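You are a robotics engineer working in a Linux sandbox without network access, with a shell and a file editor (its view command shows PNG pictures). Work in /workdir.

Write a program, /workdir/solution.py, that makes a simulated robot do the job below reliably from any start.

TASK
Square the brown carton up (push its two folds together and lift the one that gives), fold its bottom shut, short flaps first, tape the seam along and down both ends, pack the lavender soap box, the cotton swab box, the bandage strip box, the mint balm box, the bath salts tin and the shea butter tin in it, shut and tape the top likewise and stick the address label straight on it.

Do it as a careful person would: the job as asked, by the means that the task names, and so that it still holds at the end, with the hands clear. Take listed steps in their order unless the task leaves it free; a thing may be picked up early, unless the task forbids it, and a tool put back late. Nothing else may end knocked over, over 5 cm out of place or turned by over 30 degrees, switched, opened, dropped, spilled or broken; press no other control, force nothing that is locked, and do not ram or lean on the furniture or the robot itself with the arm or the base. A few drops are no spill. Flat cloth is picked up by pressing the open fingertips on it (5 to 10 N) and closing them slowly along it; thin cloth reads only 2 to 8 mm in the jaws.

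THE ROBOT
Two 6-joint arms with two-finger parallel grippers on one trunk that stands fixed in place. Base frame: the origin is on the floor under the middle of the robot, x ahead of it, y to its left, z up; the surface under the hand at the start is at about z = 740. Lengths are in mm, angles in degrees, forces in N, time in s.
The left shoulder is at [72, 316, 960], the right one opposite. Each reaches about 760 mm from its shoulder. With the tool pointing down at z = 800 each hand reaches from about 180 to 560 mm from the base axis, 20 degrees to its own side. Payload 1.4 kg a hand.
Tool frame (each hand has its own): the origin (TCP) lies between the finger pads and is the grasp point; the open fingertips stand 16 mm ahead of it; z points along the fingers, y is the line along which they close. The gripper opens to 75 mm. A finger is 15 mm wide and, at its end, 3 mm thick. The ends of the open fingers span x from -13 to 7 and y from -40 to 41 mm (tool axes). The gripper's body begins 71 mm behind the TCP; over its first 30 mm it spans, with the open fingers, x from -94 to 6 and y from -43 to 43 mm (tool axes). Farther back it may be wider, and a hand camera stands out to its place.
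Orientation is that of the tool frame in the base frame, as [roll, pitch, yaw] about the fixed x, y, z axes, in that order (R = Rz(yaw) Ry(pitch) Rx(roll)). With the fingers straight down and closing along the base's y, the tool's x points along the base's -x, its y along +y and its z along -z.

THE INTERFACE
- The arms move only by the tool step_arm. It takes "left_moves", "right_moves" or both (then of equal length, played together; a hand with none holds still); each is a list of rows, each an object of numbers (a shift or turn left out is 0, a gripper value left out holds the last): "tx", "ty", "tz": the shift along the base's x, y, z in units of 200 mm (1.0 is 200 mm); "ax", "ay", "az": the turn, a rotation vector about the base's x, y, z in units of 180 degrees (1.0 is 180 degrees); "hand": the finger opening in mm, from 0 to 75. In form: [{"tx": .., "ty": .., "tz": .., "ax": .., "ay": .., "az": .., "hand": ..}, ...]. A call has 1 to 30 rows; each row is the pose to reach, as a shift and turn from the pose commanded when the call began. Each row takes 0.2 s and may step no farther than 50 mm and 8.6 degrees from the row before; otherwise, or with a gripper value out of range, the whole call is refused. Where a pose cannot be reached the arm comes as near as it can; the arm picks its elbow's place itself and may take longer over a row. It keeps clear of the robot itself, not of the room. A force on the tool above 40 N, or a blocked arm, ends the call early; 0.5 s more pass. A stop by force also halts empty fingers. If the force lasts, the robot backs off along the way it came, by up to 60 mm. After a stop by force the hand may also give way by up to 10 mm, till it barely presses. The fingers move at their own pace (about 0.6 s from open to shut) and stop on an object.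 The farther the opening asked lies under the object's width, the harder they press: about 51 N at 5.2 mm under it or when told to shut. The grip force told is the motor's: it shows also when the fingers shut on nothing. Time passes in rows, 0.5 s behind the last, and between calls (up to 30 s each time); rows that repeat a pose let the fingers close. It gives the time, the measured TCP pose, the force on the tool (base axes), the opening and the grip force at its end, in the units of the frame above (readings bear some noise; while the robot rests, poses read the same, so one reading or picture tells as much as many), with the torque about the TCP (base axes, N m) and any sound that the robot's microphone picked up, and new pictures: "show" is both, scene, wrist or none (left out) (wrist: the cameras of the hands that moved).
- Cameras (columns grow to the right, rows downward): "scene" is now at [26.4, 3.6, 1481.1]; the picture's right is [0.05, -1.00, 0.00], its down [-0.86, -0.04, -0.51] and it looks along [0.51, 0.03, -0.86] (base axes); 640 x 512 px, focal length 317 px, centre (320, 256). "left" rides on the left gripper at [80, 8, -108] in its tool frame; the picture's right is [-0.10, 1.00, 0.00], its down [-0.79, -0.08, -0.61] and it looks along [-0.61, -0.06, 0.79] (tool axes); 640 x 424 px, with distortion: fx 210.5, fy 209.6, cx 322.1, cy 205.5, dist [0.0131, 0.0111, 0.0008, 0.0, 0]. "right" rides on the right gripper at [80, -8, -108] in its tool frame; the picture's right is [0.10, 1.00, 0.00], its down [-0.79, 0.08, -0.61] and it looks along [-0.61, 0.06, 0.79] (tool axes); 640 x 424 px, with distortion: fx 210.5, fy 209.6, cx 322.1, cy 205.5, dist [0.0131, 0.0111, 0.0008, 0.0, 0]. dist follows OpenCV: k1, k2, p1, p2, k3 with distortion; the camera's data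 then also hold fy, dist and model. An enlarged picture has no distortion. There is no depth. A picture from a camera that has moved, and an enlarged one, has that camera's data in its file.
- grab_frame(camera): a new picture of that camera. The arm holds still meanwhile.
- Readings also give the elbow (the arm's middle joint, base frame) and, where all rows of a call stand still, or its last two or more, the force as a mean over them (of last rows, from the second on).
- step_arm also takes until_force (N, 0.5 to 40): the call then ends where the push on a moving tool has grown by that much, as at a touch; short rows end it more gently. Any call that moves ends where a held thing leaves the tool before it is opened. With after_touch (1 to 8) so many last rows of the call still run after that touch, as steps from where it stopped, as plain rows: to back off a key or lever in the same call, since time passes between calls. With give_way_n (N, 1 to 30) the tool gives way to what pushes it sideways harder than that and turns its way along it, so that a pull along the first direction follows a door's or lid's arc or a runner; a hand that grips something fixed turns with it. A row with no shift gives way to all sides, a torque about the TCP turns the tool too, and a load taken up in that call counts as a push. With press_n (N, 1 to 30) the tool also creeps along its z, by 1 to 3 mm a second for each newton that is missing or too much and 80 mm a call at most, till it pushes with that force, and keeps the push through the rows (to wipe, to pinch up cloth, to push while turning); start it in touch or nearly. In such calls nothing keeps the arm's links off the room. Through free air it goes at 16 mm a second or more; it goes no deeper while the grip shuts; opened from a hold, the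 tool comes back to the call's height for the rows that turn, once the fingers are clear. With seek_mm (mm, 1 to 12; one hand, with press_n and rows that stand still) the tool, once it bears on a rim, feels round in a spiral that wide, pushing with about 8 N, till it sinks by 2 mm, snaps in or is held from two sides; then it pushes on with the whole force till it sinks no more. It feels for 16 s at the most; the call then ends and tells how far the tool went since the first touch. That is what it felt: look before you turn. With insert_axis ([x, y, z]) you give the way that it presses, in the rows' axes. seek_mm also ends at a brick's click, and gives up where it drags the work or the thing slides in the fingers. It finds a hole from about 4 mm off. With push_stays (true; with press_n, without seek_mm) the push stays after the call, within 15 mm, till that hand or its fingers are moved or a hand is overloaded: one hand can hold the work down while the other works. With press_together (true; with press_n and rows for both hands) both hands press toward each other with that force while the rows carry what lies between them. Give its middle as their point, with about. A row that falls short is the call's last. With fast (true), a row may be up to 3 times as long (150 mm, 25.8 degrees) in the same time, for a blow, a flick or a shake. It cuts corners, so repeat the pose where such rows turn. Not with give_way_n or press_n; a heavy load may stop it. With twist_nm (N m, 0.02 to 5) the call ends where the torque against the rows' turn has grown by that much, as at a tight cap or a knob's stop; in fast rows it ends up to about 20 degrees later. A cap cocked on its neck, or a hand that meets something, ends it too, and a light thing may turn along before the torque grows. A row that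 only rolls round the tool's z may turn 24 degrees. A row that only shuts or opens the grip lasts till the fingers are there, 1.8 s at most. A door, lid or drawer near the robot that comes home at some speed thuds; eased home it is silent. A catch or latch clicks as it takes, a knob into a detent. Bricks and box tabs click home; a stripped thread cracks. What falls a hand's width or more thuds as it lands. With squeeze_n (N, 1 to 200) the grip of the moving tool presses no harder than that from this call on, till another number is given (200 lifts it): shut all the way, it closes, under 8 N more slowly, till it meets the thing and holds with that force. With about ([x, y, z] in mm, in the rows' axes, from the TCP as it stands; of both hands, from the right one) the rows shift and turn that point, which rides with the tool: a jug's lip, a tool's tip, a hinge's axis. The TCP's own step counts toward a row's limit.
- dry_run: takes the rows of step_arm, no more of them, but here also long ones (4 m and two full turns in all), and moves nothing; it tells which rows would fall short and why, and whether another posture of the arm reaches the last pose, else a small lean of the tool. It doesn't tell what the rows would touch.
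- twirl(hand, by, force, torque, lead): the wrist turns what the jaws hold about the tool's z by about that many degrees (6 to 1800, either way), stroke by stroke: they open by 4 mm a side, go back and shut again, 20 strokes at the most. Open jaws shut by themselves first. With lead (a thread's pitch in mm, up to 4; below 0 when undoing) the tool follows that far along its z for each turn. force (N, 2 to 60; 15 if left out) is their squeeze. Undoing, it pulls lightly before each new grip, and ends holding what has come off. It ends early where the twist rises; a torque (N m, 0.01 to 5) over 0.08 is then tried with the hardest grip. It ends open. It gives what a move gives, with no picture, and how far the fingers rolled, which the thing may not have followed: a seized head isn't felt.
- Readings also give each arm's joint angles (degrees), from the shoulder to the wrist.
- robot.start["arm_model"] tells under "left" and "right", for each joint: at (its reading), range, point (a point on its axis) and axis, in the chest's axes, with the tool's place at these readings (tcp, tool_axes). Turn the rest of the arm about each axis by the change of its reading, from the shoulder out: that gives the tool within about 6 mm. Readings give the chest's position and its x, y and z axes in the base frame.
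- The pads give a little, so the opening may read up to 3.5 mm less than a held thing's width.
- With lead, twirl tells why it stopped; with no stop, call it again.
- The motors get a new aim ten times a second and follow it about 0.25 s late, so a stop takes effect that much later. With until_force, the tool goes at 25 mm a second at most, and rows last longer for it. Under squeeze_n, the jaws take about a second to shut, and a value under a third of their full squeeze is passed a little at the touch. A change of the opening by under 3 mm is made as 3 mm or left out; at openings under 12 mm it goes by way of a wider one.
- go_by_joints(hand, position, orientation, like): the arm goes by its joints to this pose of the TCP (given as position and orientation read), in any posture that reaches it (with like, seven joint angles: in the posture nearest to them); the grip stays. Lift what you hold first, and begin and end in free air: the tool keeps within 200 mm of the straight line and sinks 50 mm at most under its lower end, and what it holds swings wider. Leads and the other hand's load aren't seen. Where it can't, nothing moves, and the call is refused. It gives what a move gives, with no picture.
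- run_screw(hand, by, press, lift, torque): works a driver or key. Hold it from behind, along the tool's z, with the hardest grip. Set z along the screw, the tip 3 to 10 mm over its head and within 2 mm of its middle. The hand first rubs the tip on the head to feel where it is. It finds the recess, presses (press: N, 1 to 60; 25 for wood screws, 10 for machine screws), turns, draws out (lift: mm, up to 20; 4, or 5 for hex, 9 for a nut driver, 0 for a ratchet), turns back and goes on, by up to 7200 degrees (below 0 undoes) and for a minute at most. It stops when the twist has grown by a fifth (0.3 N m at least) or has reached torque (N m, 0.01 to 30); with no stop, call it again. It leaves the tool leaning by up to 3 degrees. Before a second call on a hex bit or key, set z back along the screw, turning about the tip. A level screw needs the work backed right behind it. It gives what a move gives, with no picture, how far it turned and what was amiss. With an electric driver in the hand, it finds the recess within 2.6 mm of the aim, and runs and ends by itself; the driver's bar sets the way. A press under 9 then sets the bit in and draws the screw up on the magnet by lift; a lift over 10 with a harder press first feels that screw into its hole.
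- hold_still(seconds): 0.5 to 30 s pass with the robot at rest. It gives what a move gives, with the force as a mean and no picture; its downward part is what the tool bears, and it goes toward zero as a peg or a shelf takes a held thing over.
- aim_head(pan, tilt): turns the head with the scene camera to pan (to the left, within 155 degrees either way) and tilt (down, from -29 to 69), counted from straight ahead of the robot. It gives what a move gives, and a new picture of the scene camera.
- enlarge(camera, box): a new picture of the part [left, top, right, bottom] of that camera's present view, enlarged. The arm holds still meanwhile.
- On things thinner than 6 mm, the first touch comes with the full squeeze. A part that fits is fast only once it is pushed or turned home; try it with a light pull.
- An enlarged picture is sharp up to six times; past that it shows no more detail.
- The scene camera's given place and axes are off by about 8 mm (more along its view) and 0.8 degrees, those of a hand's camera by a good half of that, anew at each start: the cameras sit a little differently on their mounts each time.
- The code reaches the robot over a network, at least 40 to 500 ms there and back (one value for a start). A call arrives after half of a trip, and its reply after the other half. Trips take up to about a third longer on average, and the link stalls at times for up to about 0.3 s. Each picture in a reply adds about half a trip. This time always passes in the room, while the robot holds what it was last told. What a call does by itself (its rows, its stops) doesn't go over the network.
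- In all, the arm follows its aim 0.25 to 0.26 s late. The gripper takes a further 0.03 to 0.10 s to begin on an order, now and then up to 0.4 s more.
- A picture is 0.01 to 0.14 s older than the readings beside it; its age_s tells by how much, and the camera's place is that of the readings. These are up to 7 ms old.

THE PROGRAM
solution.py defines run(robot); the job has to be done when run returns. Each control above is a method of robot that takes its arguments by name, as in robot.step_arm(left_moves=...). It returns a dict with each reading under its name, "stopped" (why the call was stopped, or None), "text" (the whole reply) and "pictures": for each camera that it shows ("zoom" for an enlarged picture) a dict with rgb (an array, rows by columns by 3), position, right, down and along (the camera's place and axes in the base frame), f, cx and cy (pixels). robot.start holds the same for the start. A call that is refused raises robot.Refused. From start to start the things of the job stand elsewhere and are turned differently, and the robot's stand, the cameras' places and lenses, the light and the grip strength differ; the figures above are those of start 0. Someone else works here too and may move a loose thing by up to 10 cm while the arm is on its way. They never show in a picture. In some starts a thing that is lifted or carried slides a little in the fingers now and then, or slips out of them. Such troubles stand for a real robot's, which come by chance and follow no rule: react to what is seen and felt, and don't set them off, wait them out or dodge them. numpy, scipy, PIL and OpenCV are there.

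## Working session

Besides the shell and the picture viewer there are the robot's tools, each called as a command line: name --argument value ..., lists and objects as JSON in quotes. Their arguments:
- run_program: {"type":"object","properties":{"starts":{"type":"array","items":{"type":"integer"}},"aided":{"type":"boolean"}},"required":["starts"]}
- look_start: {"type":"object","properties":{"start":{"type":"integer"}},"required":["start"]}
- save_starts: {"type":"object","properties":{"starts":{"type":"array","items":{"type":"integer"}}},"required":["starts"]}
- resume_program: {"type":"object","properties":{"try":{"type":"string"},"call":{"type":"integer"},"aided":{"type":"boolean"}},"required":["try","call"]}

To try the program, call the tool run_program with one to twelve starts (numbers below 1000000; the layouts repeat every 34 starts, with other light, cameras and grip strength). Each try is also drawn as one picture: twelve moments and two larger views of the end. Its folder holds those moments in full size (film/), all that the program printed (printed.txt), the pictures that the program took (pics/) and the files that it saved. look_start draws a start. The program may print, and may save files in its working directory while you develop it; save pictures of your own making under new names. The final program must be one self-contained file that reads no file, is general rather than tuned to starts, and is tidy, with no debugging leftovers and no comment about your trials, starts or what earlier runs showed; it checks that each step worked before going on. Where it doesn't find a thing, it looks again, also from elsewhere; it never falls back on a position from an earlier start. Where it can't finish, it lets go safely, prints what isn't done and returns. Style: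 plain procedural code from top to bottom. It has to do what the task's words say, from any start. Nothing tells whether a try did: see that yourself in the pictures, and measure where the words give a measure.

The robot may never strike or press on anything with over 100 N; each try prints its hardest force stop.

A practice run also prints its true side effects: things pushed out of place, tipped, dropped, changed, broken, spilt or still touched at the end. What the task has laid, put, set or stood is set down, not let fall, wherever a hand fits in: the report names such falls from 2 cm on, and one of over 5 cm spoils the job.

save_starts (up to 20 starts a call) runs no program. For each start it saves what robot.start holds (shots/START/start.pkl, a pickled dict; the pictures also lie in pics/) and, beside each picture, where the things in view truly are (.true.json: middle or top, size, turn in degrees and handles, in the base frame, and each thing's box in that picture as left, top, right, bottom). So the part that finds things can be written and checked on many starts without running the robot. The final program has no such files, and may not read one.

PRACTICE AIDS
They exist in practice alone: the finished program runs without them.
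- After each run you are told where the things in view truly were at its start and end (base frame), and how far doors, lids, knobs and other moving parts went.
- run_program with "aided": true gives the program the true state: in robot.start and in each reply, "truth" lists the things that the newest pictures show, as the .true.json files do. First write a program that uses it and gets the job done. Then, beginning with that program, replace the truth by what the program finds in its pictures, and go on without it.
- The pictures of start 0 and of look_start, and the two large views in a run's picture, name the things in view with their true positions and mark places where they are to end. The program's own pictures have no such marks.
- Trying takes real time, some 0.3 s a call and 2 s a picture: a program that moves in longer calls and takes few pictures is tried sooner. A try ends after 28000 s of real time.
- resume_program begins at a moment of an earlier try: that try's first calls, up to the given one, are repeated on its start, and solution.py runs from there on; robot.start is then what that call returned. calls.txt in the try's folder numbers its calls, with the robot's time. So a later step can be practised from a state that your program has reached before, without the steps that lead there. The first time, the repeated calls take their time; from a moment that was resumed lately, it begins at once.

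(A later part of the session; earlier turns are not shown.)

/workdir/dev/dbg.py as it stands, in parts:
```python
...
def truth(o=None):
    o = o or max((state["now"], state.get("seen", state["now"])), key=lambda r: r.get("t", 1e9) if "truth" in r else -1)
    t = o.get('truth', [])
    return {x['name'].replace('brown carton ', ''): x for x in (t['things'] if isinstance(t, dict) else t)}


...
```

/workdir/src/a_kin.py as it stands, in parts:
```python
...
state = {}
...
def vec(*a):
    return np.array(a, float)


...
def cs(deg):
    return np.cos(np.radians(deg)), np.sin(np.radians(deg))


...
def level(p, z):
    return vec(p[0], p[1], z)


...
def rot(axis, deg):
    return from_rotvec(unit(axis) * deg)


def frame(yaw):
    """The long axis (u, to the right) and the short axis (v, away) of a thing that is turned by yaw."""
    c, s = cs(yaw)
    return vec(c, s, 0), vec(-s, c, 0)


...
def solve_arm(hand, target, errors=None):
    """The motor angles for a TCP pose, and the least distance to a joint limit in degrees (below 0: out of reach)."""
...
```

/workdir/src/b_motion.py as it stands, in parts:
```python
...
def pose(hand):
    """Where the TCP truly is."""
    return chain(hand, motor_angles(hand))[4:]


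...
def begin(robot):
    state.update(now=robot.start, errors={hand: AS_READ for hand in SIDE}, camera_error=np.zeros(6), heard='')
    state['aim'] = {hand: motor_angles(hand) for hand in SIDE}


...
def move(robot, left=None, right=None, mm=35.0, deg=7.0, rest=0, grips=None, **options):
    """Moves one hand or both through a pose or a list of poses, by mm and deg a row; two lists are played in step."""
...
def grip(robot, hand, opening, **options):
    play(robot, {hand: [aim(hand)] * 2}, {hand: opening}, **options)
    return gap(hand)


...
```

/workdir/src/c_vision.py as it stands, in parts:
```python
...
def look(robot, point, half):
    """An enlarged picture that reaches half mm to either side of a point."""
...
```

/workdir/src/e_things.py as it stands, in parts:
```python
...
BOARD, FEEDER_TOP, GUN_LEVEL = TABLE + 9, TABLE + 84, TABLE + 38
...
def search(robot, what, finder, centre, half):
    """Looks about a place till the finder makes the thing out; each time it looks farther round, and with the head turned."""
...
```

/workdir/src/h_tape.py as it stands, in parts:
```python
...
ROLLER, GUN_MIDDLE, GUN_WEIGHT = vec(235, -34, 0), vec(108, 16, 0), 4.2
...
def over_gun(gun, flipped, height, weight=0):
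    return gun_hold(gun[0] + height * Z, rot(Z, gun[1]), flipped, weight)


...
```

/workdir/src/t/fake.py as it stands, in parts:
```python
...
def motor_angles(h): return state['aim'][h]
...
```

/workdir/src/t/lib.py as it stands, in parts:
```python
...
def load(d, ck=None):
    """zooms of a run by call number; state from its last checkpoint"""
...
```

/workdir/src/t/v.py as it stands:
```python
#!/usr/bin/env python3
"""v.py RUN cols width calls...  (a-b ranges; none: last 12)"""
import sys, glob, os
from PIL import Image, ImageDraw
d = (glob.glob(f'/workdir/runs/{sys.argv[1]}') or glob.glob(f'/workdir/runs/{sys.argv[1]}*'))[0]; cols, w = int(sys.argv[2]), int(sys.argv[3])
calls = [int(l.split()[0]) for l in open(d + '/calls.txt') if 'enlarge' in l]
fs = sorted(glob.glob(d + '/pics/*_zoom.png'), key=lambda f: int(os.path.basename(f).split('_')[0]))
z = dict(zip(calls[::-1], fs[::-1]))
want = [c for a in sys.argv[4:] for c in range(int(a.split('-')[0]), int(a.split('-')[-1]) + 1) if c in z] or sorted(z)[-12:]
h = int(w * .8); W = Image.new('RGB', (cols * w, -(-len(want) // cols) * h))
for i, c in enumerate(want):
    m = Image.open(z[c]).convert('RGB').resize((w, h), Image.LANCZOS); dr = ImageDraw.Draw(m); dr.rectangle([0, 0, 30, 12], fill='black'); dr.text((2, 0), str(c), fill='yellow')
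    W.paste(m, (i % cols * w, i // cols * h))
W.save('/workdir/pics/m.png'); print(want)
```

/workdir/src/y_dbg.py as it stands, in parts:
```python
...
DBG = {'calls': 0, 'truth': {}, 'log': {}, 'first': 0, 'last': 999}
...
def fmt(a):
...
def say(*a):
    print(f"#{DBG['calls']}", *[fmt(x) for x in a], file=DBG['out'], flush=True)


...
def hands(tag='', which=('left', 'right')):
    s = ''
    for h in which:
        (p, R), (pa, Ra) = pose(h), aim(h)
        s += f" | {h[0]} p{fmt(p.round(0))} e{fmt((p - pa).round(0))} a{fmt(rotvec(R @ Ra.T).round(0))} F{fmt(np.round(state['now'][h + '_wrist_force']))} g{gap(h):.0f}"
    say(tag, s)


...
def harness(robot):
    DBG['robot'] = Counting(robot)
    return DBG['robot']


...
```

View /workdir/pics/m1.png

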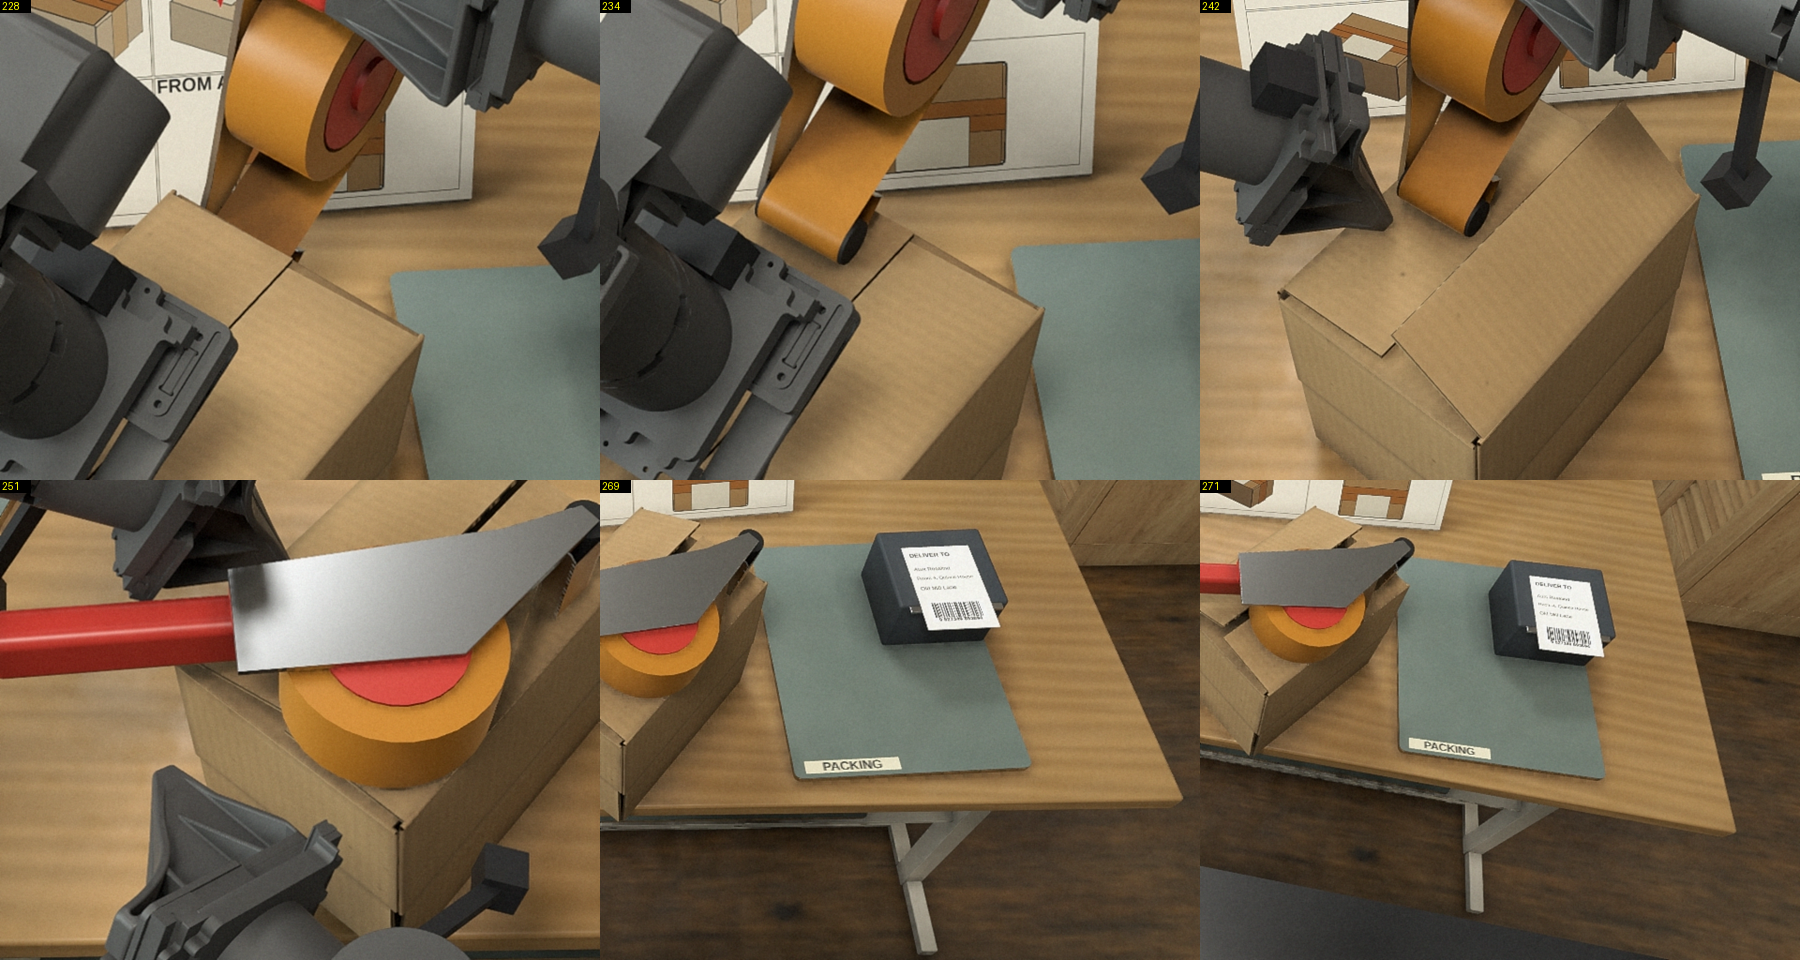

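```bash
cd /workdir; sed -n '/stage 2/,/stage 7/p' runs/079_start9/log.txt | cut -c1-170 | grep -v "^#[0-9]* [a-z0-9 ]* | " | head -70; for s in 13 19 22 21 4 26; do echo == $s; grep -A7 'roller \[140' runs/079_start$s/log.txt | grep -v 'wall c\|None' | cut -c1-75 | awk '{printf "%s;", $0} END{print ""}' | sed 's/  */ /g; s/roller//g'; done
```

```text
#108 == stage 2 squaring the carton up t=176
#109   saw flat [498.6 26] -104.9 score 0.51
#111 hover c[514 102 742] y-104.0 t0 lw=2 lbf=0 rbf=-0 fbf=0 bbf=0 ltf=0
#116   saw flat [488.6 44] -93.3 score 0.48
#122 9 c[489 132 742] y-94.0 t0 lw=9 ltf=0 lbf=-0 rbf=-0 btf=0
#124 68 c[491 130 743] y-93.0 t1 lw=69 ltf=0 lbf=-0 rtf=0 rbf=-0
#128 135 c[482 1 751] y-93.0 t5 lw=135 rtf=0 ltf=4 rbf=-0 lbf=-0
#133 shear -15 [61.7 66.6 66.1 58.2 56.8 44.2] c[482 5 742] y-93.0 t0 
#133   saw tube [480.6 -6.4] -93.5 score 0.67 err [-1.4 -11.4] -0.5
#134 == stage 3 standing it bottom up t=258
#138 gripped c[480 5 743] y-93.0 t1 bbf=-10 lbf=-0 rbf=-0 fbf=0 lw=91
#141 down c[396 -46 864] y-65.0 t90 bbf=4 rbf=-0 lbf=-0 fbf=0 lw=86
#145   saw (172, (0, 0)) [468.4 -20.3] -66.1 score 0.68 err [3.4 -6] -1.1
#145 goal [470 -30 740] -66 c[397 -46 864] y-65.0 t90 
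#146 == stage 4 creasing t=288
#153 creased c[398 -47 864] y-66.0 t90 lbf=108 rbf=112 lw=88 fbf=-1 bbf=-1 rtf=0
#157   saw (172, (70, 0)) [469.3 -21.2] -65.7 score 0.59 err [2.8 -4.7] 0.3
#157 c[398 -47 864] y-66.0 t90 
#158 == stage 5 folding t=318
#163 pressed c[398 -46 864] y-66.0 t90 lbf=97 bbf=-1 lw=87 fbf=-0 rbf=101 ltf=1
#165 near 48 c[401 -47 864] y-67.0 t90 lbf=96 bbf=-1 lw=89 fbf=45 rbf=100 ltf=1
#169 taken c[398 -48 864] y-66.0 t90 lbf=89 fbf=77 lw=88 rbf=88 bbf=-1 ltf=1
#176 far gripped c[398 -48 864] y-66.0 t90 fbf=90 lbf=90 bbf=0 rbf=90 lw=88
#179 far 60 c[398 -48 864] y-65.0 t90 fbf=90 lbf=90 bbf=59 lw=87 rbf=90
#186 both flat c[396 -50 864] y-65.0 t90 bbf=90 fbf=90 lbf=90 lw=87 rbf=90
#190   saw (172, (90, 51)) [468.4 -22.2] -66.9 score 0.56 err [2.4 -4.5] 0.1
#190 c[397 -47 864] y-67.0 t90 
#191 == stage 6 turning t=393
#197   saw (172, (90, 51)) [468.1 -28.1] -38.0 score 0.57 err [3.9 -3.2] 0.0
#197 goal [470 -30 740] -38.00
#198 == stage 7 fetching the gun t=413
== 13
#175  [140 -56 0] [139.2 -0.7 -59.1] [1.2 0.3 0.5];#176  [122 -56 0 4] [121.8 0.3 -57.2] [1.2 0.1 0.5];#177  [121.8 -56 0 7] [118.3 0.2 -56.9] [1.2 -0.1 0.5];#178 [563 -133 993] y-119.0 t89;#179 !! rip;#179  [118.3 -15 0 7 -2] [118 2.9 -11] [1.2 -2.1 0.5];#180  [115.3 -6 0 2.5 -2] [121 3.5 1] [1.2 -4.6 0.5];--;#424  [140 -56 0] [138.8 -1.2 -58.3] [1.5 1.7 0.4];#425 !! rip;#425  [122 -56 0 4] [123.7 1.1 -56.2] [1.5 0.9 0.4];#426  [123.7 -56 0 7] [121.4 0.8 -56.2] [1.5 0.3 0.4];#427 [560 -138 924] y-108.0 t89;#428 !! snap, rip;#428  [121.4 -15 0 7 -2] [120.2 3.7 -10] [1.5 -2.3 0.4];
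== 19
#189  [140 -56 0] [139.8 -0.3 -60.1] [1.4 0.6 0.9];#190  [122 -56 0 4] [123.1 1.1 -56.1] [1.4 -0.2 0.9];#191  [123.1 -56 0 7] [120.4 0.6 -56] [1.4 -0.6 0.9];#192 [546 -132 1000] y-113.0 t89;#193 !! rip;#193  [120.4 -15 0 7 -2] [120 4.5 -11.9] [1.4 -3.8 0.9];#194  [117.4 -6 0 2.5 -2] [118.1 4.8 4.9] [1.4 -7.1 0.9];--;#429  [140 -56 0] [138.7 -1.7 -59.3] [1.2 0.1 1.3];#430 !! rip;#430  [122 -56 0 4] [124.7 1.2 -56.2] [1.2 -0.7 1.3];#431  [124.7 -56 0 7] [122.1 0.8 -55.4] [1.2 -1.3 1.3];#432 [543 -136 928] y-84.0 t89;#433 !! snap, rip;#433  [122.1 -15 0 7 -2] [121.9 2.5 -9.4] [1.2 -3.1 1.3];
== 22
#175  [140 -56 0] [138.9 -0.6 -59.1] [2 1 0.8];#176  [122 -56 0 4] [122.2 0.7 -55.6] [2 0.5 0.8];#177  [122.2 -56 0 7] [119.2 0.4 -56.2] [2 0.2 0.8];#178 [546 -137 999] y-86.0 t90;#179 !! rip;#179  [119.2 -15 0 7 -2] [119.3 3.9 -11.1] [2 -2.5 0.8];#180  [116.2 -6 0 2.5 -2] [121.5 4 0.2] [2 -5.3 0.8];--;#430  [140 -56 0] [138.9 -0.6 -59.1] [1.2 -0 1.7];#431 !! rip;#431  [122 -56 0 4] [124.6 2.3 -55] [1.2 -1.7 1.7];#432  [124.6 -56 0 7] [122.4 0.3 -54] [1.2 -1.9 1.7];#433 [542 -141 929] y-38.0 t90;#434 !! snap, rip;#434  [122.4 -15 0 7 -2] [121.7 3 -8.7] [1.2 -4 1.7];
== 21
#175  [140 -56 0] [140.3 -1.5 -57.7] [0.7 2.2 1.2];#176  [122 -56 0 4] [123.1 2.5 -55.5] [0.7 0.4 1.2];#177  [123.1 -56 0 7] [119.9 2.5 -55.3] [0.7 -1.4 1.2];#178 [615 -76 1000] y-62.0 t90;#179 !! rip;#179  [119.9 -15 0 7 -2] [120 1.9 -12] [0.7 -2.7 1.2];#180  [116.9 -6 0 2.5 -2] [121.2 2.3 1.7] [0.7 -4.3 1.2];--;#415  [140 -56 0] [139 -1.5 -59.9] [0.6 1.4 1.2];#416 !! rip;#416  [122 -56 0 4] [123.3 2.3 -55.2] [0.6 -0.2 1.2];#417  [123.3 -56 0 7] [120.4 1.5 -55.1] [0.6 -1.2 1.2];#418 [613 -78 927] y-53.0 t90;#419 !! snap, rip;#419  [120.4 -15 0 7 -2] [119.4 4.4 -10.1] [0.6 -4.3 1.2];
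== 4
#225  [140 -56 0] [140.2 -0.4 -57.3] [1.2 2.1 1.6];#226  [122 -56 0 4] [120.7 1.7 -56.3] [1.2 0.9 1.6];#227  [120.7 -56 0 7] [117.9 1.6 -55.7] [1.2 -0.2 1.6];#228 [623 -132 999] y-111.0 t89;#229 !! rip;#229  [117.9 -15 0 7 -2] [117.4 5.5 -11] [1.2 -4.1 1.6];#230  [114.9 -6 0 2.5 -2] [117.2 3.5 3.7] [1.2 -6.5 1.6];--;#478  [140 -56 0] [141.3 -0.2 -58.1] [-0.2 0.5 0.2];#479 !! rip;#479  [122 -56 0 4] [123.6 2.9 -56.5] [-0.2 -1.5 0.2];#480  [123.6 -56 0 7] [121 2 -55.8] [-0.2 -2.9 0.2];#481 [618 -139 926] y-46.0 t90;#482 !! snap, rip;#482  [121 -15 0 7 -2] [120 4.1 -9.8] [-0.2 -5.7 0.2];
== 26
#204  [140 -56 0] [140.1 -0.4 -57] [-0.1 0.3 1.6];#205  [122 -56 0 4] [122.9 2.2 -54.8] [-0.1 -1.2 1.6];#206  [122.9 -56 0 7] [120.3 1.5 -54.3] [-0.1 -2.2 1.6];#207 [622 -58 999] y-97.0 t89;#208 !! rip;#208  [120.3 -15 0 7 -2] [118.2 2.1 -9.1] [-0.1 -3.7 1.6];#209  [117.3 -6 0 2.5 -2] [118.8 2.7 6.2] [-0.1 -5.6 1.6];
```

```bash
cd /workdir/src; grep -h "errors" ../runs/079_start9/log.txt ../runs/079_start4/log.txt ../runs/079_start1/log.txt | cut -c1-220; cat > t/g1.py <<'E'
import re
exec(open('/workdir/src/t/lib.py').read())
for s in (13,19,22,1,9,21,26,4):
    d=f'/workdir/runs/079_start{s}'; L=open(d+'/log.txt').read().split('\n'); log=pickle.load(open(d+'/truth.pkl','rb'))
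    for i,l in enumerate(L):
        if 'saw (' in l: m=re.search(r'\[(\S+) (\S+)\] (\S+) score',l); box=vec(float(m[1]),float(m[2]),0),float(m[3]); H=172 if '(172' in l else 98
        if 'roller' in l: r=vec(*map(float,re.findall(r'\[([^\]]*)\]',l)[1].split())); lean=float(re.findall(r'\[([^\]]*)\]',l)[0].split()[2])
        if re.match(r'#\d+ (wall|top|aside|last wall) c',l):
            c=int(l.split()[0][1:]); g=log[c].get('red tape gun')
            if g:
                e=vec(51*cs(lean)[0]-142*cs(lean)[1],0,142*cs(lean)[0]+51*cs(lean)[1])
                print(s,c,l.split()[1],fmt((vec(*g['centre'])-level(box[0],742+H))@rot(Z,box[1])-r-e),g['yaw'],g['tilt'])
E
python3 t/g1.py
```

```text
#52 errors [-0.3 -5.8 -5.2 0.2 0.3 -0.9] [0.7 1 -0.2 0.2 1.8 1.1 3.1 -0.3 -2.9 -0.1 -1 -0 0.7] [0.2 0.7 -0.3 -0.6 1.7 -2.2 -2.3 0.7 -3.1 0.1 -1 0 0.8] [605.8 348.5 1210.5] 27
#102 errors [0 -5.7 -4.4 0.2 0.3 -0.9] [0.7 0.9 -0.1 0.2 2 1.4 2.2 -0.2 -3.4 -0.2 -1.1 -0 0.8] [0.4 0.3 0.1 -1 1.6 -2.9 -2.3 0.6 -3.5 0.2 -0.9 0 0.7] [606 348.1 1209.8] 27
#52 errors [0.9 -8.9 -13.7 0.2 -0.3 -0.2] [-0.1 0.7 0.7 4.5 0 -0.3 6 1.1 -3.3 -0 -1.2 0 0.7] [0.3 0.6 -0 -1.3 0.4 -2.5 -17.8 -0.6 -2.8 0.1 -1.1 0 0.7] [508.7 285 1146.4] 25
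#102 errors [0.6 -8.3 -14.2 0.1 -0.3 -0.2] [0.1 0.4 1 4.4 0.3 -0.2 7.2 1.4 -3.2 0.1 -1 -0 0.7] [0.3 0.5 0 -1.2 0.5 -2.5 -17.3 -0.7 -2.9 0.1 -1 0 0.7] [507.9 284.9 1146.5] 25
#52 errors [4.7 -2.3 -11 0.3 0 0.9] [0.1 1 -0.3 -1.9 -0.1 -1.8 -9.4 0.9 -3.2 -0 -1.3 -0 0.7] [0.3 1.1 0 -0 1.2 -1.3 -1.1 -0.6 -3 -0 -1.3 0 0.7] [606.5 297.5 1155.7] 26
13 178 wall [6.8 3.6 -6.1] -119.0 89
13 186 top [6.2 6 -5.6] 150.0 90
13 194 aside [5.4 6.1 -3.4] -38.0 90
13 207 last [5.1 6.1 0.4] -37.0 90
13 427 wall [4.2 4.3 -1.8] -108.0 89
13 434 top [5.1 4.9 -0.4] 165.0 89
13 442 aside [6.3 6.3 0.2] -60.0 89
13 454 last [-1.1 6.3 1.8] -41.0 89
19 192 wall [6.1 4.3 0] -113.0 89
19 199 top [7.2 6.2 0] 162.0 89
19 207 aside [5.5 4.9 2.3] -34.0 90
19 219 last [-0.1 6.2 1.9] -38.0 90
19 432 wall [5 0.7 1.4] -84.0 89
19 439 top [6.7 1.8 1.7] 151.0 90
19 447 aside [6.8 3.1 2.5] -49.0 89
19 458 last [-1.7 0.9 4.2] -40.0 90
22 178 wall [7.5 -1.6 -0.8] -86.0 90
22 186 top [8.5 1.4 0.1] 154.0 90
22 194 aside [8.2 0.5 1.5] -36.0 90
22 206 last [-1.8 1.4 0.8] -38.0 89
22 433 wall [5.3 -1.7 1] -38.0 90
22 440 top [7.4 1.6 0.7] 155.0 90
22 448 aside [8.1 0.6 1] -39.0 90
22 459 last [-2 -1.6 2.6] -39.0 89
9 228 wall [9.2 39.3 3] 59.0 92
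9 234 top [6.2 41.8 5.9] 94.0 93
9 242 aside [3.9 41.8 7] 13.0 93
9 251 last [36 22.3 -8.8] -82.0 173
21 178 wall [0.9 0.5 -0.7] -62.0 90
21 185 top [2 4.1 0.7] 165.0 90
21 193 aside [2 4.3 1.4] -37.0 90
21 205 last [-5.6 4.5 1.9] -33.0 89
21 418 wall [-0.2 1.7 0.1] -53.0 90
21 425 top [1.8 3.9 1.2] 155.0 90
21 433 aside [2.1 3.9 1.9] -37.0 90
21 445 last [-4.1 4.4 1.4] -33.0 89
26 207 wall [4.3 0.2 -2.7] -97.0 89
26 214 top [6.8 4.9 -1.5] 176.0 89
26 222 aside [6.6 4.4 -0.3] -44.0 89
26 234 last [-5.6 5.8 0.2] -31.0 89
4 228 wall [17.4 9.2 -1.3] -111.0 89
4 235 top [17.5 12.4 0.7] 169.0 89
4 243 aside [17.7 12.5 1.2] -50.0 89
4 255 last [5.2 14.3 0.4] -38.0 89
4 481 wall [14.3 8.5 -0.2] -46.0 90
4 489 top [15.8 11.9 0] 161.0 90
4 497 aside [15.5 11.2 1.2] -39.0 90
4 509 last [7.7 12.2 1] -41.0 89
```

```bash
cd /workdir/src; ls ../runs/079_start9/film; python3 t/v.py 079_start9 3 600 212 222 228; cp ../pics/m.png ../pics/m1.png; python3 t/v.py 079_start1 3 600 160 162 178; python3 - <<'E'
from PIL import Image
a=Image.open('/workdir/pics/m1.png'); b=Image.open('/workdir/pics/m.png')
c=Image.new('RGB',(a.size[0],a.size[1]*2)); c.paste(a,(0,0)); c.paste(b,(0,a.size[1])); c.save('/workdir/pics/m.png')
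E
```

```text
00_0s.png
01_23s.png
02_60s.png
03_89s.png
04_126s.png
05_171s.png
06_245s.png
07_309s.png
08_430s.png
09_536s.png
10_600s.png
11_601s.png
[212, 222, 228]
[160, 162, 178]
```

View /workdir/pics/m.png

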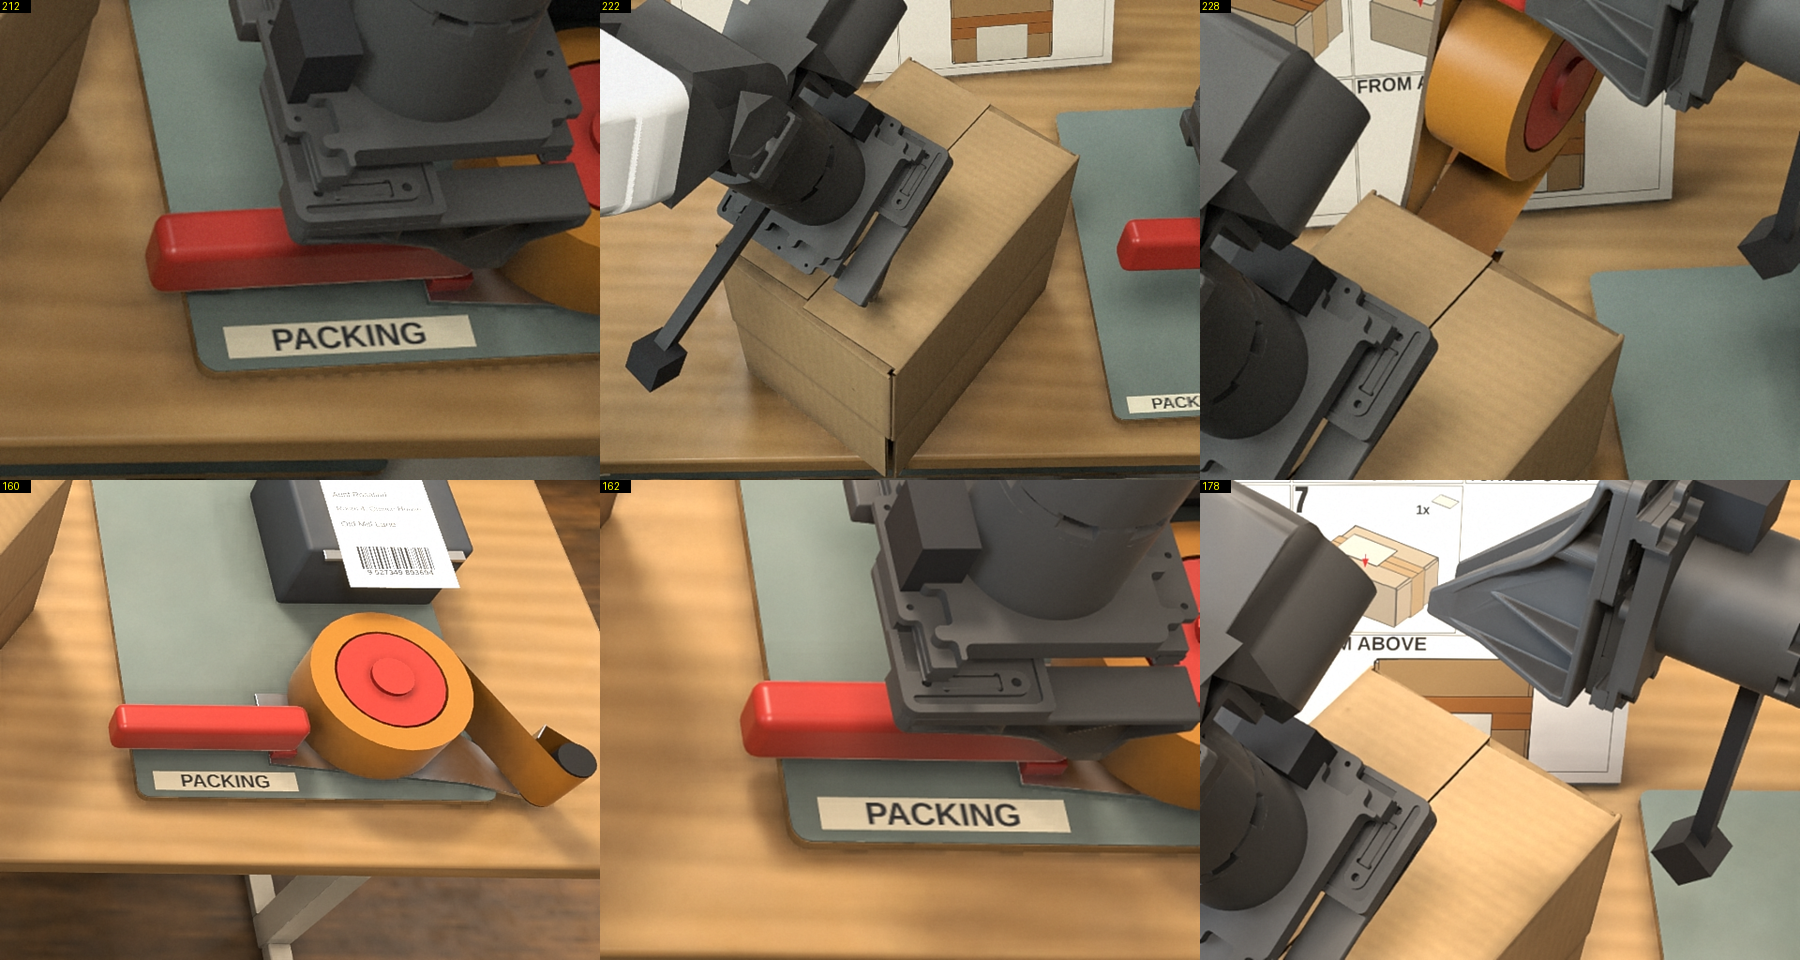

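```bash
cd /workdir/src; cat > x1.txt <<'E'
import sys,base64
a=base64.b64encode(open('/workdir/runs/079_start1/ck7.pkl','rb').read()); b=base64.b64encode(open('/workdir/runs/079_start9/ck7.pkl','rb').read())
open('/workdir/src/e1.py','w').write(f'''
def run(robot):
    robot = harness(robot); begin(robot)
    one = robot.start['t'] < 400
    state.update(pickle.loads(base64.b64decode({a!r} if one else {b!r})))
    state['gun'] = (vec(397.8,-346.5,GUN_LEVEL), -89.0) if one else (vec(436.3,-326.4,GUN_LEVEL), -86.4)
    g = state['gun']; state['gun'] = gun = (g[0] - rot(Z, g[1]) @ vec(93, 17, 0), g[1])
    state['aim'] = {{'left': motor_angles('left'), 'right': solve_arm('right', over_gun(gun, True, 55))[0]}}
    def chk(tag):
        r = robot.grab_frame(camera='right')
        look(robot, pose('right')[0] + 50 * frame(gun[1])[0], 200)
        t = DBG['truth'].get('red tape gun'); p, R = pose('right')
        hands(tag, ['right']); say(t, None if t is None else (t['centre'] - p) @ R, state['now']['right_gripper_force'], state['now']['right_ft_torque'])
    move(robot, right=over_gun(gun, True, 0), mm=12, rest=1); chk('down')
    grip(robot, 'right', 0, squeeze_n=200); chk('gripped')
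    move(robot, right=[over_gun(gun, True, h, GUN_WEIGHT) for h in (3, 45)], mm=12, rest=1); chk('45')
    move(robot, right=over_gun(gun, True, 190, GUN_WEIGHT), mm=15, rest=2); chk('190')
    print(open('log.txt').read())
''')
E
python3 x1.txt; python3 mk.py e1.py; sed -n 210,217p ../runs/079_start9/calls.txt
```

```text
210 439.6 s enlarge
211 444.4 s step_arm
212 444.6 s enlarge
213 446.8 s step_arm
214 448.3 s step_arm
215 450.3 s step_arm
216 453.5 s step_arm
217 454.7 s hold_still
```

resume_program --try "079_start1" --call 162 --aided true

```text
start 1: the program ran to its end; ended at 353 s after 12 calls; force stops 0; side effects: cp gun is still touched; picture: runs/080_start1/film.png
truly, at the start (base frame, mm): brown carton middle [471.0, 85.0, 742.0], turned -90.0 degrees; lavender soap box middle [694.0, 523.0, 763.0], turned -75.0 degrees; brown carton inside top [428.0, 85.0, 818.0], turned -90.0 degrees; cotton swab box middle [724.0, 417.0, 764.0], turned -75.0 degrees; bandage strip box middle [612.0, 500.0, 762.0], turned -75.0 degrees; mint balm box middle [642.0, 394.0, 766.0], turned -75.0 degrees; bath salts tin middle [535.0, 479.0, 773.0], turned -75.0 degrees; shea butter tin middle [564.0, 373.0, 766.0], turned -75.0 degrees; address label middle [530.0, -398.0, 824.0], turned -90.0 degrees; brown carton back bottom flap middle [384.0, -65.0, 751.0], turned to 0.0 degrees (shut 90.0, open 0.0); brown carton front bottom flap middle [384.0, 85.0, 742.0], turned to 0.0 degrees (shut 90.0, open 0.0); brown carton left bottom flap middle [388.0, 120.0, 748.0], turned to 0.0 degrees (shut 90.0, open 0.0); brown carton back wall middle [470.0, -65.0, 751.0], turned to 178.0 degrees (shut 90.0, open 0.0); brown carton left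 wall middle [471.0, 120.0, 748.0], turned to 2.0 degrees (shut 90.0, open 0.0); brown carton back top flap middle [557.0, -65.0, 751.0], turned to 0.0 degrees (shut 90.0, open 0.0); brown carton front top flap middle [557.0, 85.0, 742.0], turned to 0.0 degrees (shut 90.0, open 0.0)
truly, at the end (base frame, mm): brown carton middle [419.0, -86.0, 864.0], turned -38.0 degrees; lavender soap box middle [694.0, 523.0, 763.0], turned -75.0 degrees; brown carton inside top [467.0, -25.0, 906.0], turned -38.0 degrees; cotton swab box middle [724.0, 417.0, 764.0], turned -75.0 degrees; bandage strip box middle [612.0, 500.0, 762.0], turned -75.0 degrees; mint balm box middle [642.0, 394.0, 766.0], turned -75.0 degrees; bath salts tin middle [535.0, 479.0, 773.0], turned -75.0 degrees; shea butter tin middle [564.0, 373.0, 766.0], turned -75.0 degrees; address label middle [530.0, -398.0, 824.0], turned -90.0 degrees; red tape gun middle [400.0, -344.0, 960.0], turned -89.0 degrees; brown carton front bottom flap middle [438.0, -62.0, 935.0], turned to 52.8 degrees (shut 90.0, open 0.0); packing work board middle [505.0, -335.0, 744.0], turned -90.0 degrees; label feeder middle [556.0, -398.0, 786.0], turned -90.0 degrees; brown carton right bottom flap middle [528.0, -71.0, 909.0], turned to 88.7 degrees (shut 90.0, open 0.0); brown carton front top flap middle [420.0, -85.0, 778.0], turned to 1.2 degrees (shut 90.0, open 0.0); brown carton right wall middle [557.0, -96.0, 864.0], turned to 87.6 degrees (shut 90.0, open 0.0)
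truly, parts that move: brown carton back bottom flap turns from 90 (shut) to 0 (open) degrees: 0 at the start, -10.3 to 89.1 on the way, 51.4 at the end; brown carton front bottom flap turns from 90 (shut) to 0 (open) degrees: 0 at the start, -1.2 to 90.2 on the way, 52.8 at the end; brown carton left bottom flap turns from 90 (shut) to 0 (open) degrees: 0 at the start, 0 to 109.6 on the way, 88.7 at the end; brown carton back wall turns from 90 (shut) to 0 (open) degrees: 178 at the start, 45 to 178 on the way, 92.4 at the end; brown carton left wall turns from 90 (shut) to 0 (open) degrees: 2 at the start, 2 to 135 on the way, 87.6 at the end; brown carton back top flap turns from 90 (shut) to 0 (open) degrees: 0 at the start, -0.3 to 1.8 on the way, 0.4 at the end; brown carton front top flap turns from 90 (shut) to 0 (open) degrees: 0 at the start, 0 to 1.3 on the way, 1.2 at the end; brown carton left top flap turns from 90 (shut) to 0 (open) degrees: 0 at the start, 0 to 2.8 on the way, 1.3 at the end
#3 down  | r p[381 -306 776] e[1 -0 2] a[0 0 -0] F[-0 0 2] g56
#3 [401 -344 778] y-90.0 t0 [38 -19.7 -2.2] 0.10 [0 0 -0]
#6 gripped  | r p[383 -306 776] e[3 -0 2] a[0 -0 -0] F[0 0 2] g22
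#6 [401 -344 778] y-89.0 t0 [38.1 -17.8 -2] 52.80 [-0.2 -0.1 0]
#9 45  | r p[381 -306 818] e[-2 6 -4] a[2 1 -0] F[1 0 -6] g22
#9 [399 -344 815] y-89.0 t5 [38.8 -17.3 3.5] 52.90 [0.3 0.1 0]
#12 190  | r p[381 -306 964] e[-1 6 -4] a[2 1 -0] F[-1 -0 -6] g22
#12 [400 -344 960] y-89.0 t5 [38.5 -18.2 4] 53.30 [0.3 0.1 -0]
```

resume_program --try "079_start9" --call 212 --aided true

```text
start 9: the program ran to its end; ended at 454 s after 12 calls; force stops 0; side effects: none; picture: runs/081_start9/film.png
truly, at the start (base frame, mm): lavender soap box middle [557.0, 363.0, 763.0], turned 73.0 degrees; brown carton inside top [474.0, 113.0, 818.0], turned -104.0 degrees; cotton swab box middle [590.0, 468.0, 764.0], turned 73.0 degrees; bandage strip box middle [638.0, 338.0, 762.0], turned 73.0 degrees; mint balm box middle [671.0, 443.0, 766.0], turned 73.0 degrees; bath salts tin middle [714.0, 314.0, 773.0], turned 73.0 degrees; shea butter tin middle [747.0, 419.0, 766.0], turned 73.0 degrees; address label middle [568.0, -371.0, 824.0], turned -88.0 degrees; brown carton back bottom flap middle [394.0, -22.0, 751.0], turned to 0.0 degrees (shut 90.0, open 0.0); brown carton right bottom flap middle [389.0, -57.0, 744.0], turned to -0.0 degrees (shut 90.0, open 0.0); brown carton front bottom flap middle [431.0, 124.0, 742.0], turned to 0.0 degrees (shut 90.0, open 0.0); brown carton back wall middle [477.0, -43.0, 751.0], turned to 178.0 degrees (shut 90.0, open 0.0); brown carton left bottom flap middle [443.0, 157.0, 748.0], turned to 0.0 degrees (shut 90.0, open 0.0); brown carton left wall middle [523.0, 136.0, 748.0], turned to 2.0 degrees (shut 90.0, open 0.0); brown carton back top flap middle [561.0, -64.0, 751.0], turned to 0.0 degrees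 (shut 90.0, open 0.0); brown carton front top flap middle [598.0, 81.0, 742.0], turned to 0.0 degrees (shut 90.0, open 0.0)
truly, at the end (base frame, mm): brown carton middle [418.0, -84.0, 864.0], turned -38.0 degrees; lavender soap box middle [557.0, 363.0, 763.0], turned 73.0 degrees; brown carton inside top [466.0, -24.0, 906.0], turned -38.0 degrees; cotton swab box middle [590.0, 468.0, 764.0], turned 73.0 degrees; bandage strip box middle [638.0, 338.0, 762.0], turned 73.0 degrees; mint balm box middle [671.0, 443.0, 766.0], turned 73.0 degrees; bath salts tin middle [714.0, 314.0, 773.0], turned 73.0 degrees; shea butter tin middle [747.0, 419.0, 766.0], turned 73.0 degrees; address label middle [568.0, -371.0, 824.0], turned -88.0 degrees; red tape gun middle [433.0, -315.0, 778.0], turned -88.0 degrees; packing work board middle [540.0, -309.0, 744.0], turned -88.0 degrees; label feeder middle [594.0, -370.0, 786.0], turned -88.0 degrees; brown carton front top flap middle [419.0, -84.0, 778.0], turned to 0.9 degrees (shut 90.0, open 0.0); brown carton right wall middle [556.0, -95.0, 864.0], turned to 87.6 degrees (shut 90.0, open 0.0); brown carton front bottom flap middle [437.0, -61.0, 935.0], turned to 52.8 degrees (shut 90.0, open 0.0); brown carton right top flap middle [556.0, -95.0, 782.0], turned to 0.2 degrees (shut 90.0, open 0.0)
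truly, parts that move: brown carton back bottom flap turns from 90 (shut) to 0 (open) degrees: 0 at the start, -10 to 90 on the way, 52 at the end; brown carton right bottom flap turns from 90 (shut) to 0 (open) degrees: -0 at the start, -0 to 112.2 on the way, 88.7 at the end; brown carton front bottom flap turns from 90 (shut) to 0 (open) degrees: 0 at the start, -0.7 to 90.3 on the way, 52.8 at the end; brown carton back wall turns from 90 (shut) to 0 (open) degrees: 178 at the start, 45 to 178 on the way, 92.4 at the end; brown carton left bottom flap turns from 90 (shut) to 0 (open) degrees: 0 at the start, 0 to 108.7 on the way, 88.7 at the end; brown carton left wall turns from 90 (shut) to 0 (open) degrees: 2 at the start, 2 to 135 on the way, 87.6 at the end; brown carton back top flap turns from 90 (shut) to 0 (open) degrees: 0 at the start, -1.3 to 1.2 on the way, 0.2 at the end; brown carton front top flap turns from 90 (shut) to 0 (open) degrees: 0 at the start, 0 to 1.2 on the way, 0.9 at the end
#3 down  | r p[417 -286 776] e[1 0 2] a[-0 -0 -0] F[-0 0 1] g56
#3 [437 -323 778] y-88.0 t0 [37.6 -17.6 -2.3] 0.00 [0 0 -0]
#6 gripped  | r p[419 -286 775] e[2 0 1] a[-0 -1 -0] F[-2 -1 2] g22
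#6 [436 -323 778] y-87.0 t0 [37.4 -14.8 -2.4] 55.80 [0.1 -0.1 -0]
#9 45  | r p[417 -288 819] e[-3 4 -4] a[1 1 0] F[1 2 -5] g22
#9 [432 -316 784] y-86.0 t5 [28.1 -12.8 35.4] 56.10 [0 0.1 0]
#10   !! stopped in row 2 (right hand): the held thing left the tool; the commanded pose is now the measured one 
#12 190  | r p[420 -290 846] e[0 0 0] a[0 0 0] F[0 -0 -2] g0
#12 [433 -315 778] y-88.0 t0 [24.1 -10.9 69] 43.10 [0.1 -0 0]
```

```bash
cd /workdir; ls runs/080_start1/pics runs/081_start9/pics | tail -22; python3 - <<'E'
from PIL import Image
import glob
A=sorted(glob.glob('/workdir/runs/080_start1/pics/*_right.png'))[-4:]; B=sorted(glob.glob('/workdir/runs/081_start9/pics/*_right.png'))[-4:]
ZA=sorted(glob.glob('/workdir/runs/080_start1/pics/*_zoom.png'))[-4:]; ZB=sorted(glob.glob('/workdir/runs/081_start9/pics/*_zoom.png'))[-4:]
fs=[A[0],A[2],ZA[2],B[0],B[2],ZB[2]]
c=Image.new('RGB',(1800,900))
for i,f in enumerate(fs): c.paste(Image.open(f).resize((600,450 if 'zoom' in f else 398)),(600*(i%3),450*(i//3)))
c.save('pics/m.png')
E
```

```text
207_zoom.json
207_zoom.png

runs/081_start9/pics:
252_zoom.json
252_zoom.png
254_right.json
254_right.png
255_zoom.json
255_zoom.png
257_right.json
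257_right.png
258_zoom.json
258_zoom.png
260_right.json
260_right.png
261_zoom.json
261_zoom.png
264_right.json
264_right.png
265_zoom.json
265_zoom.png
```

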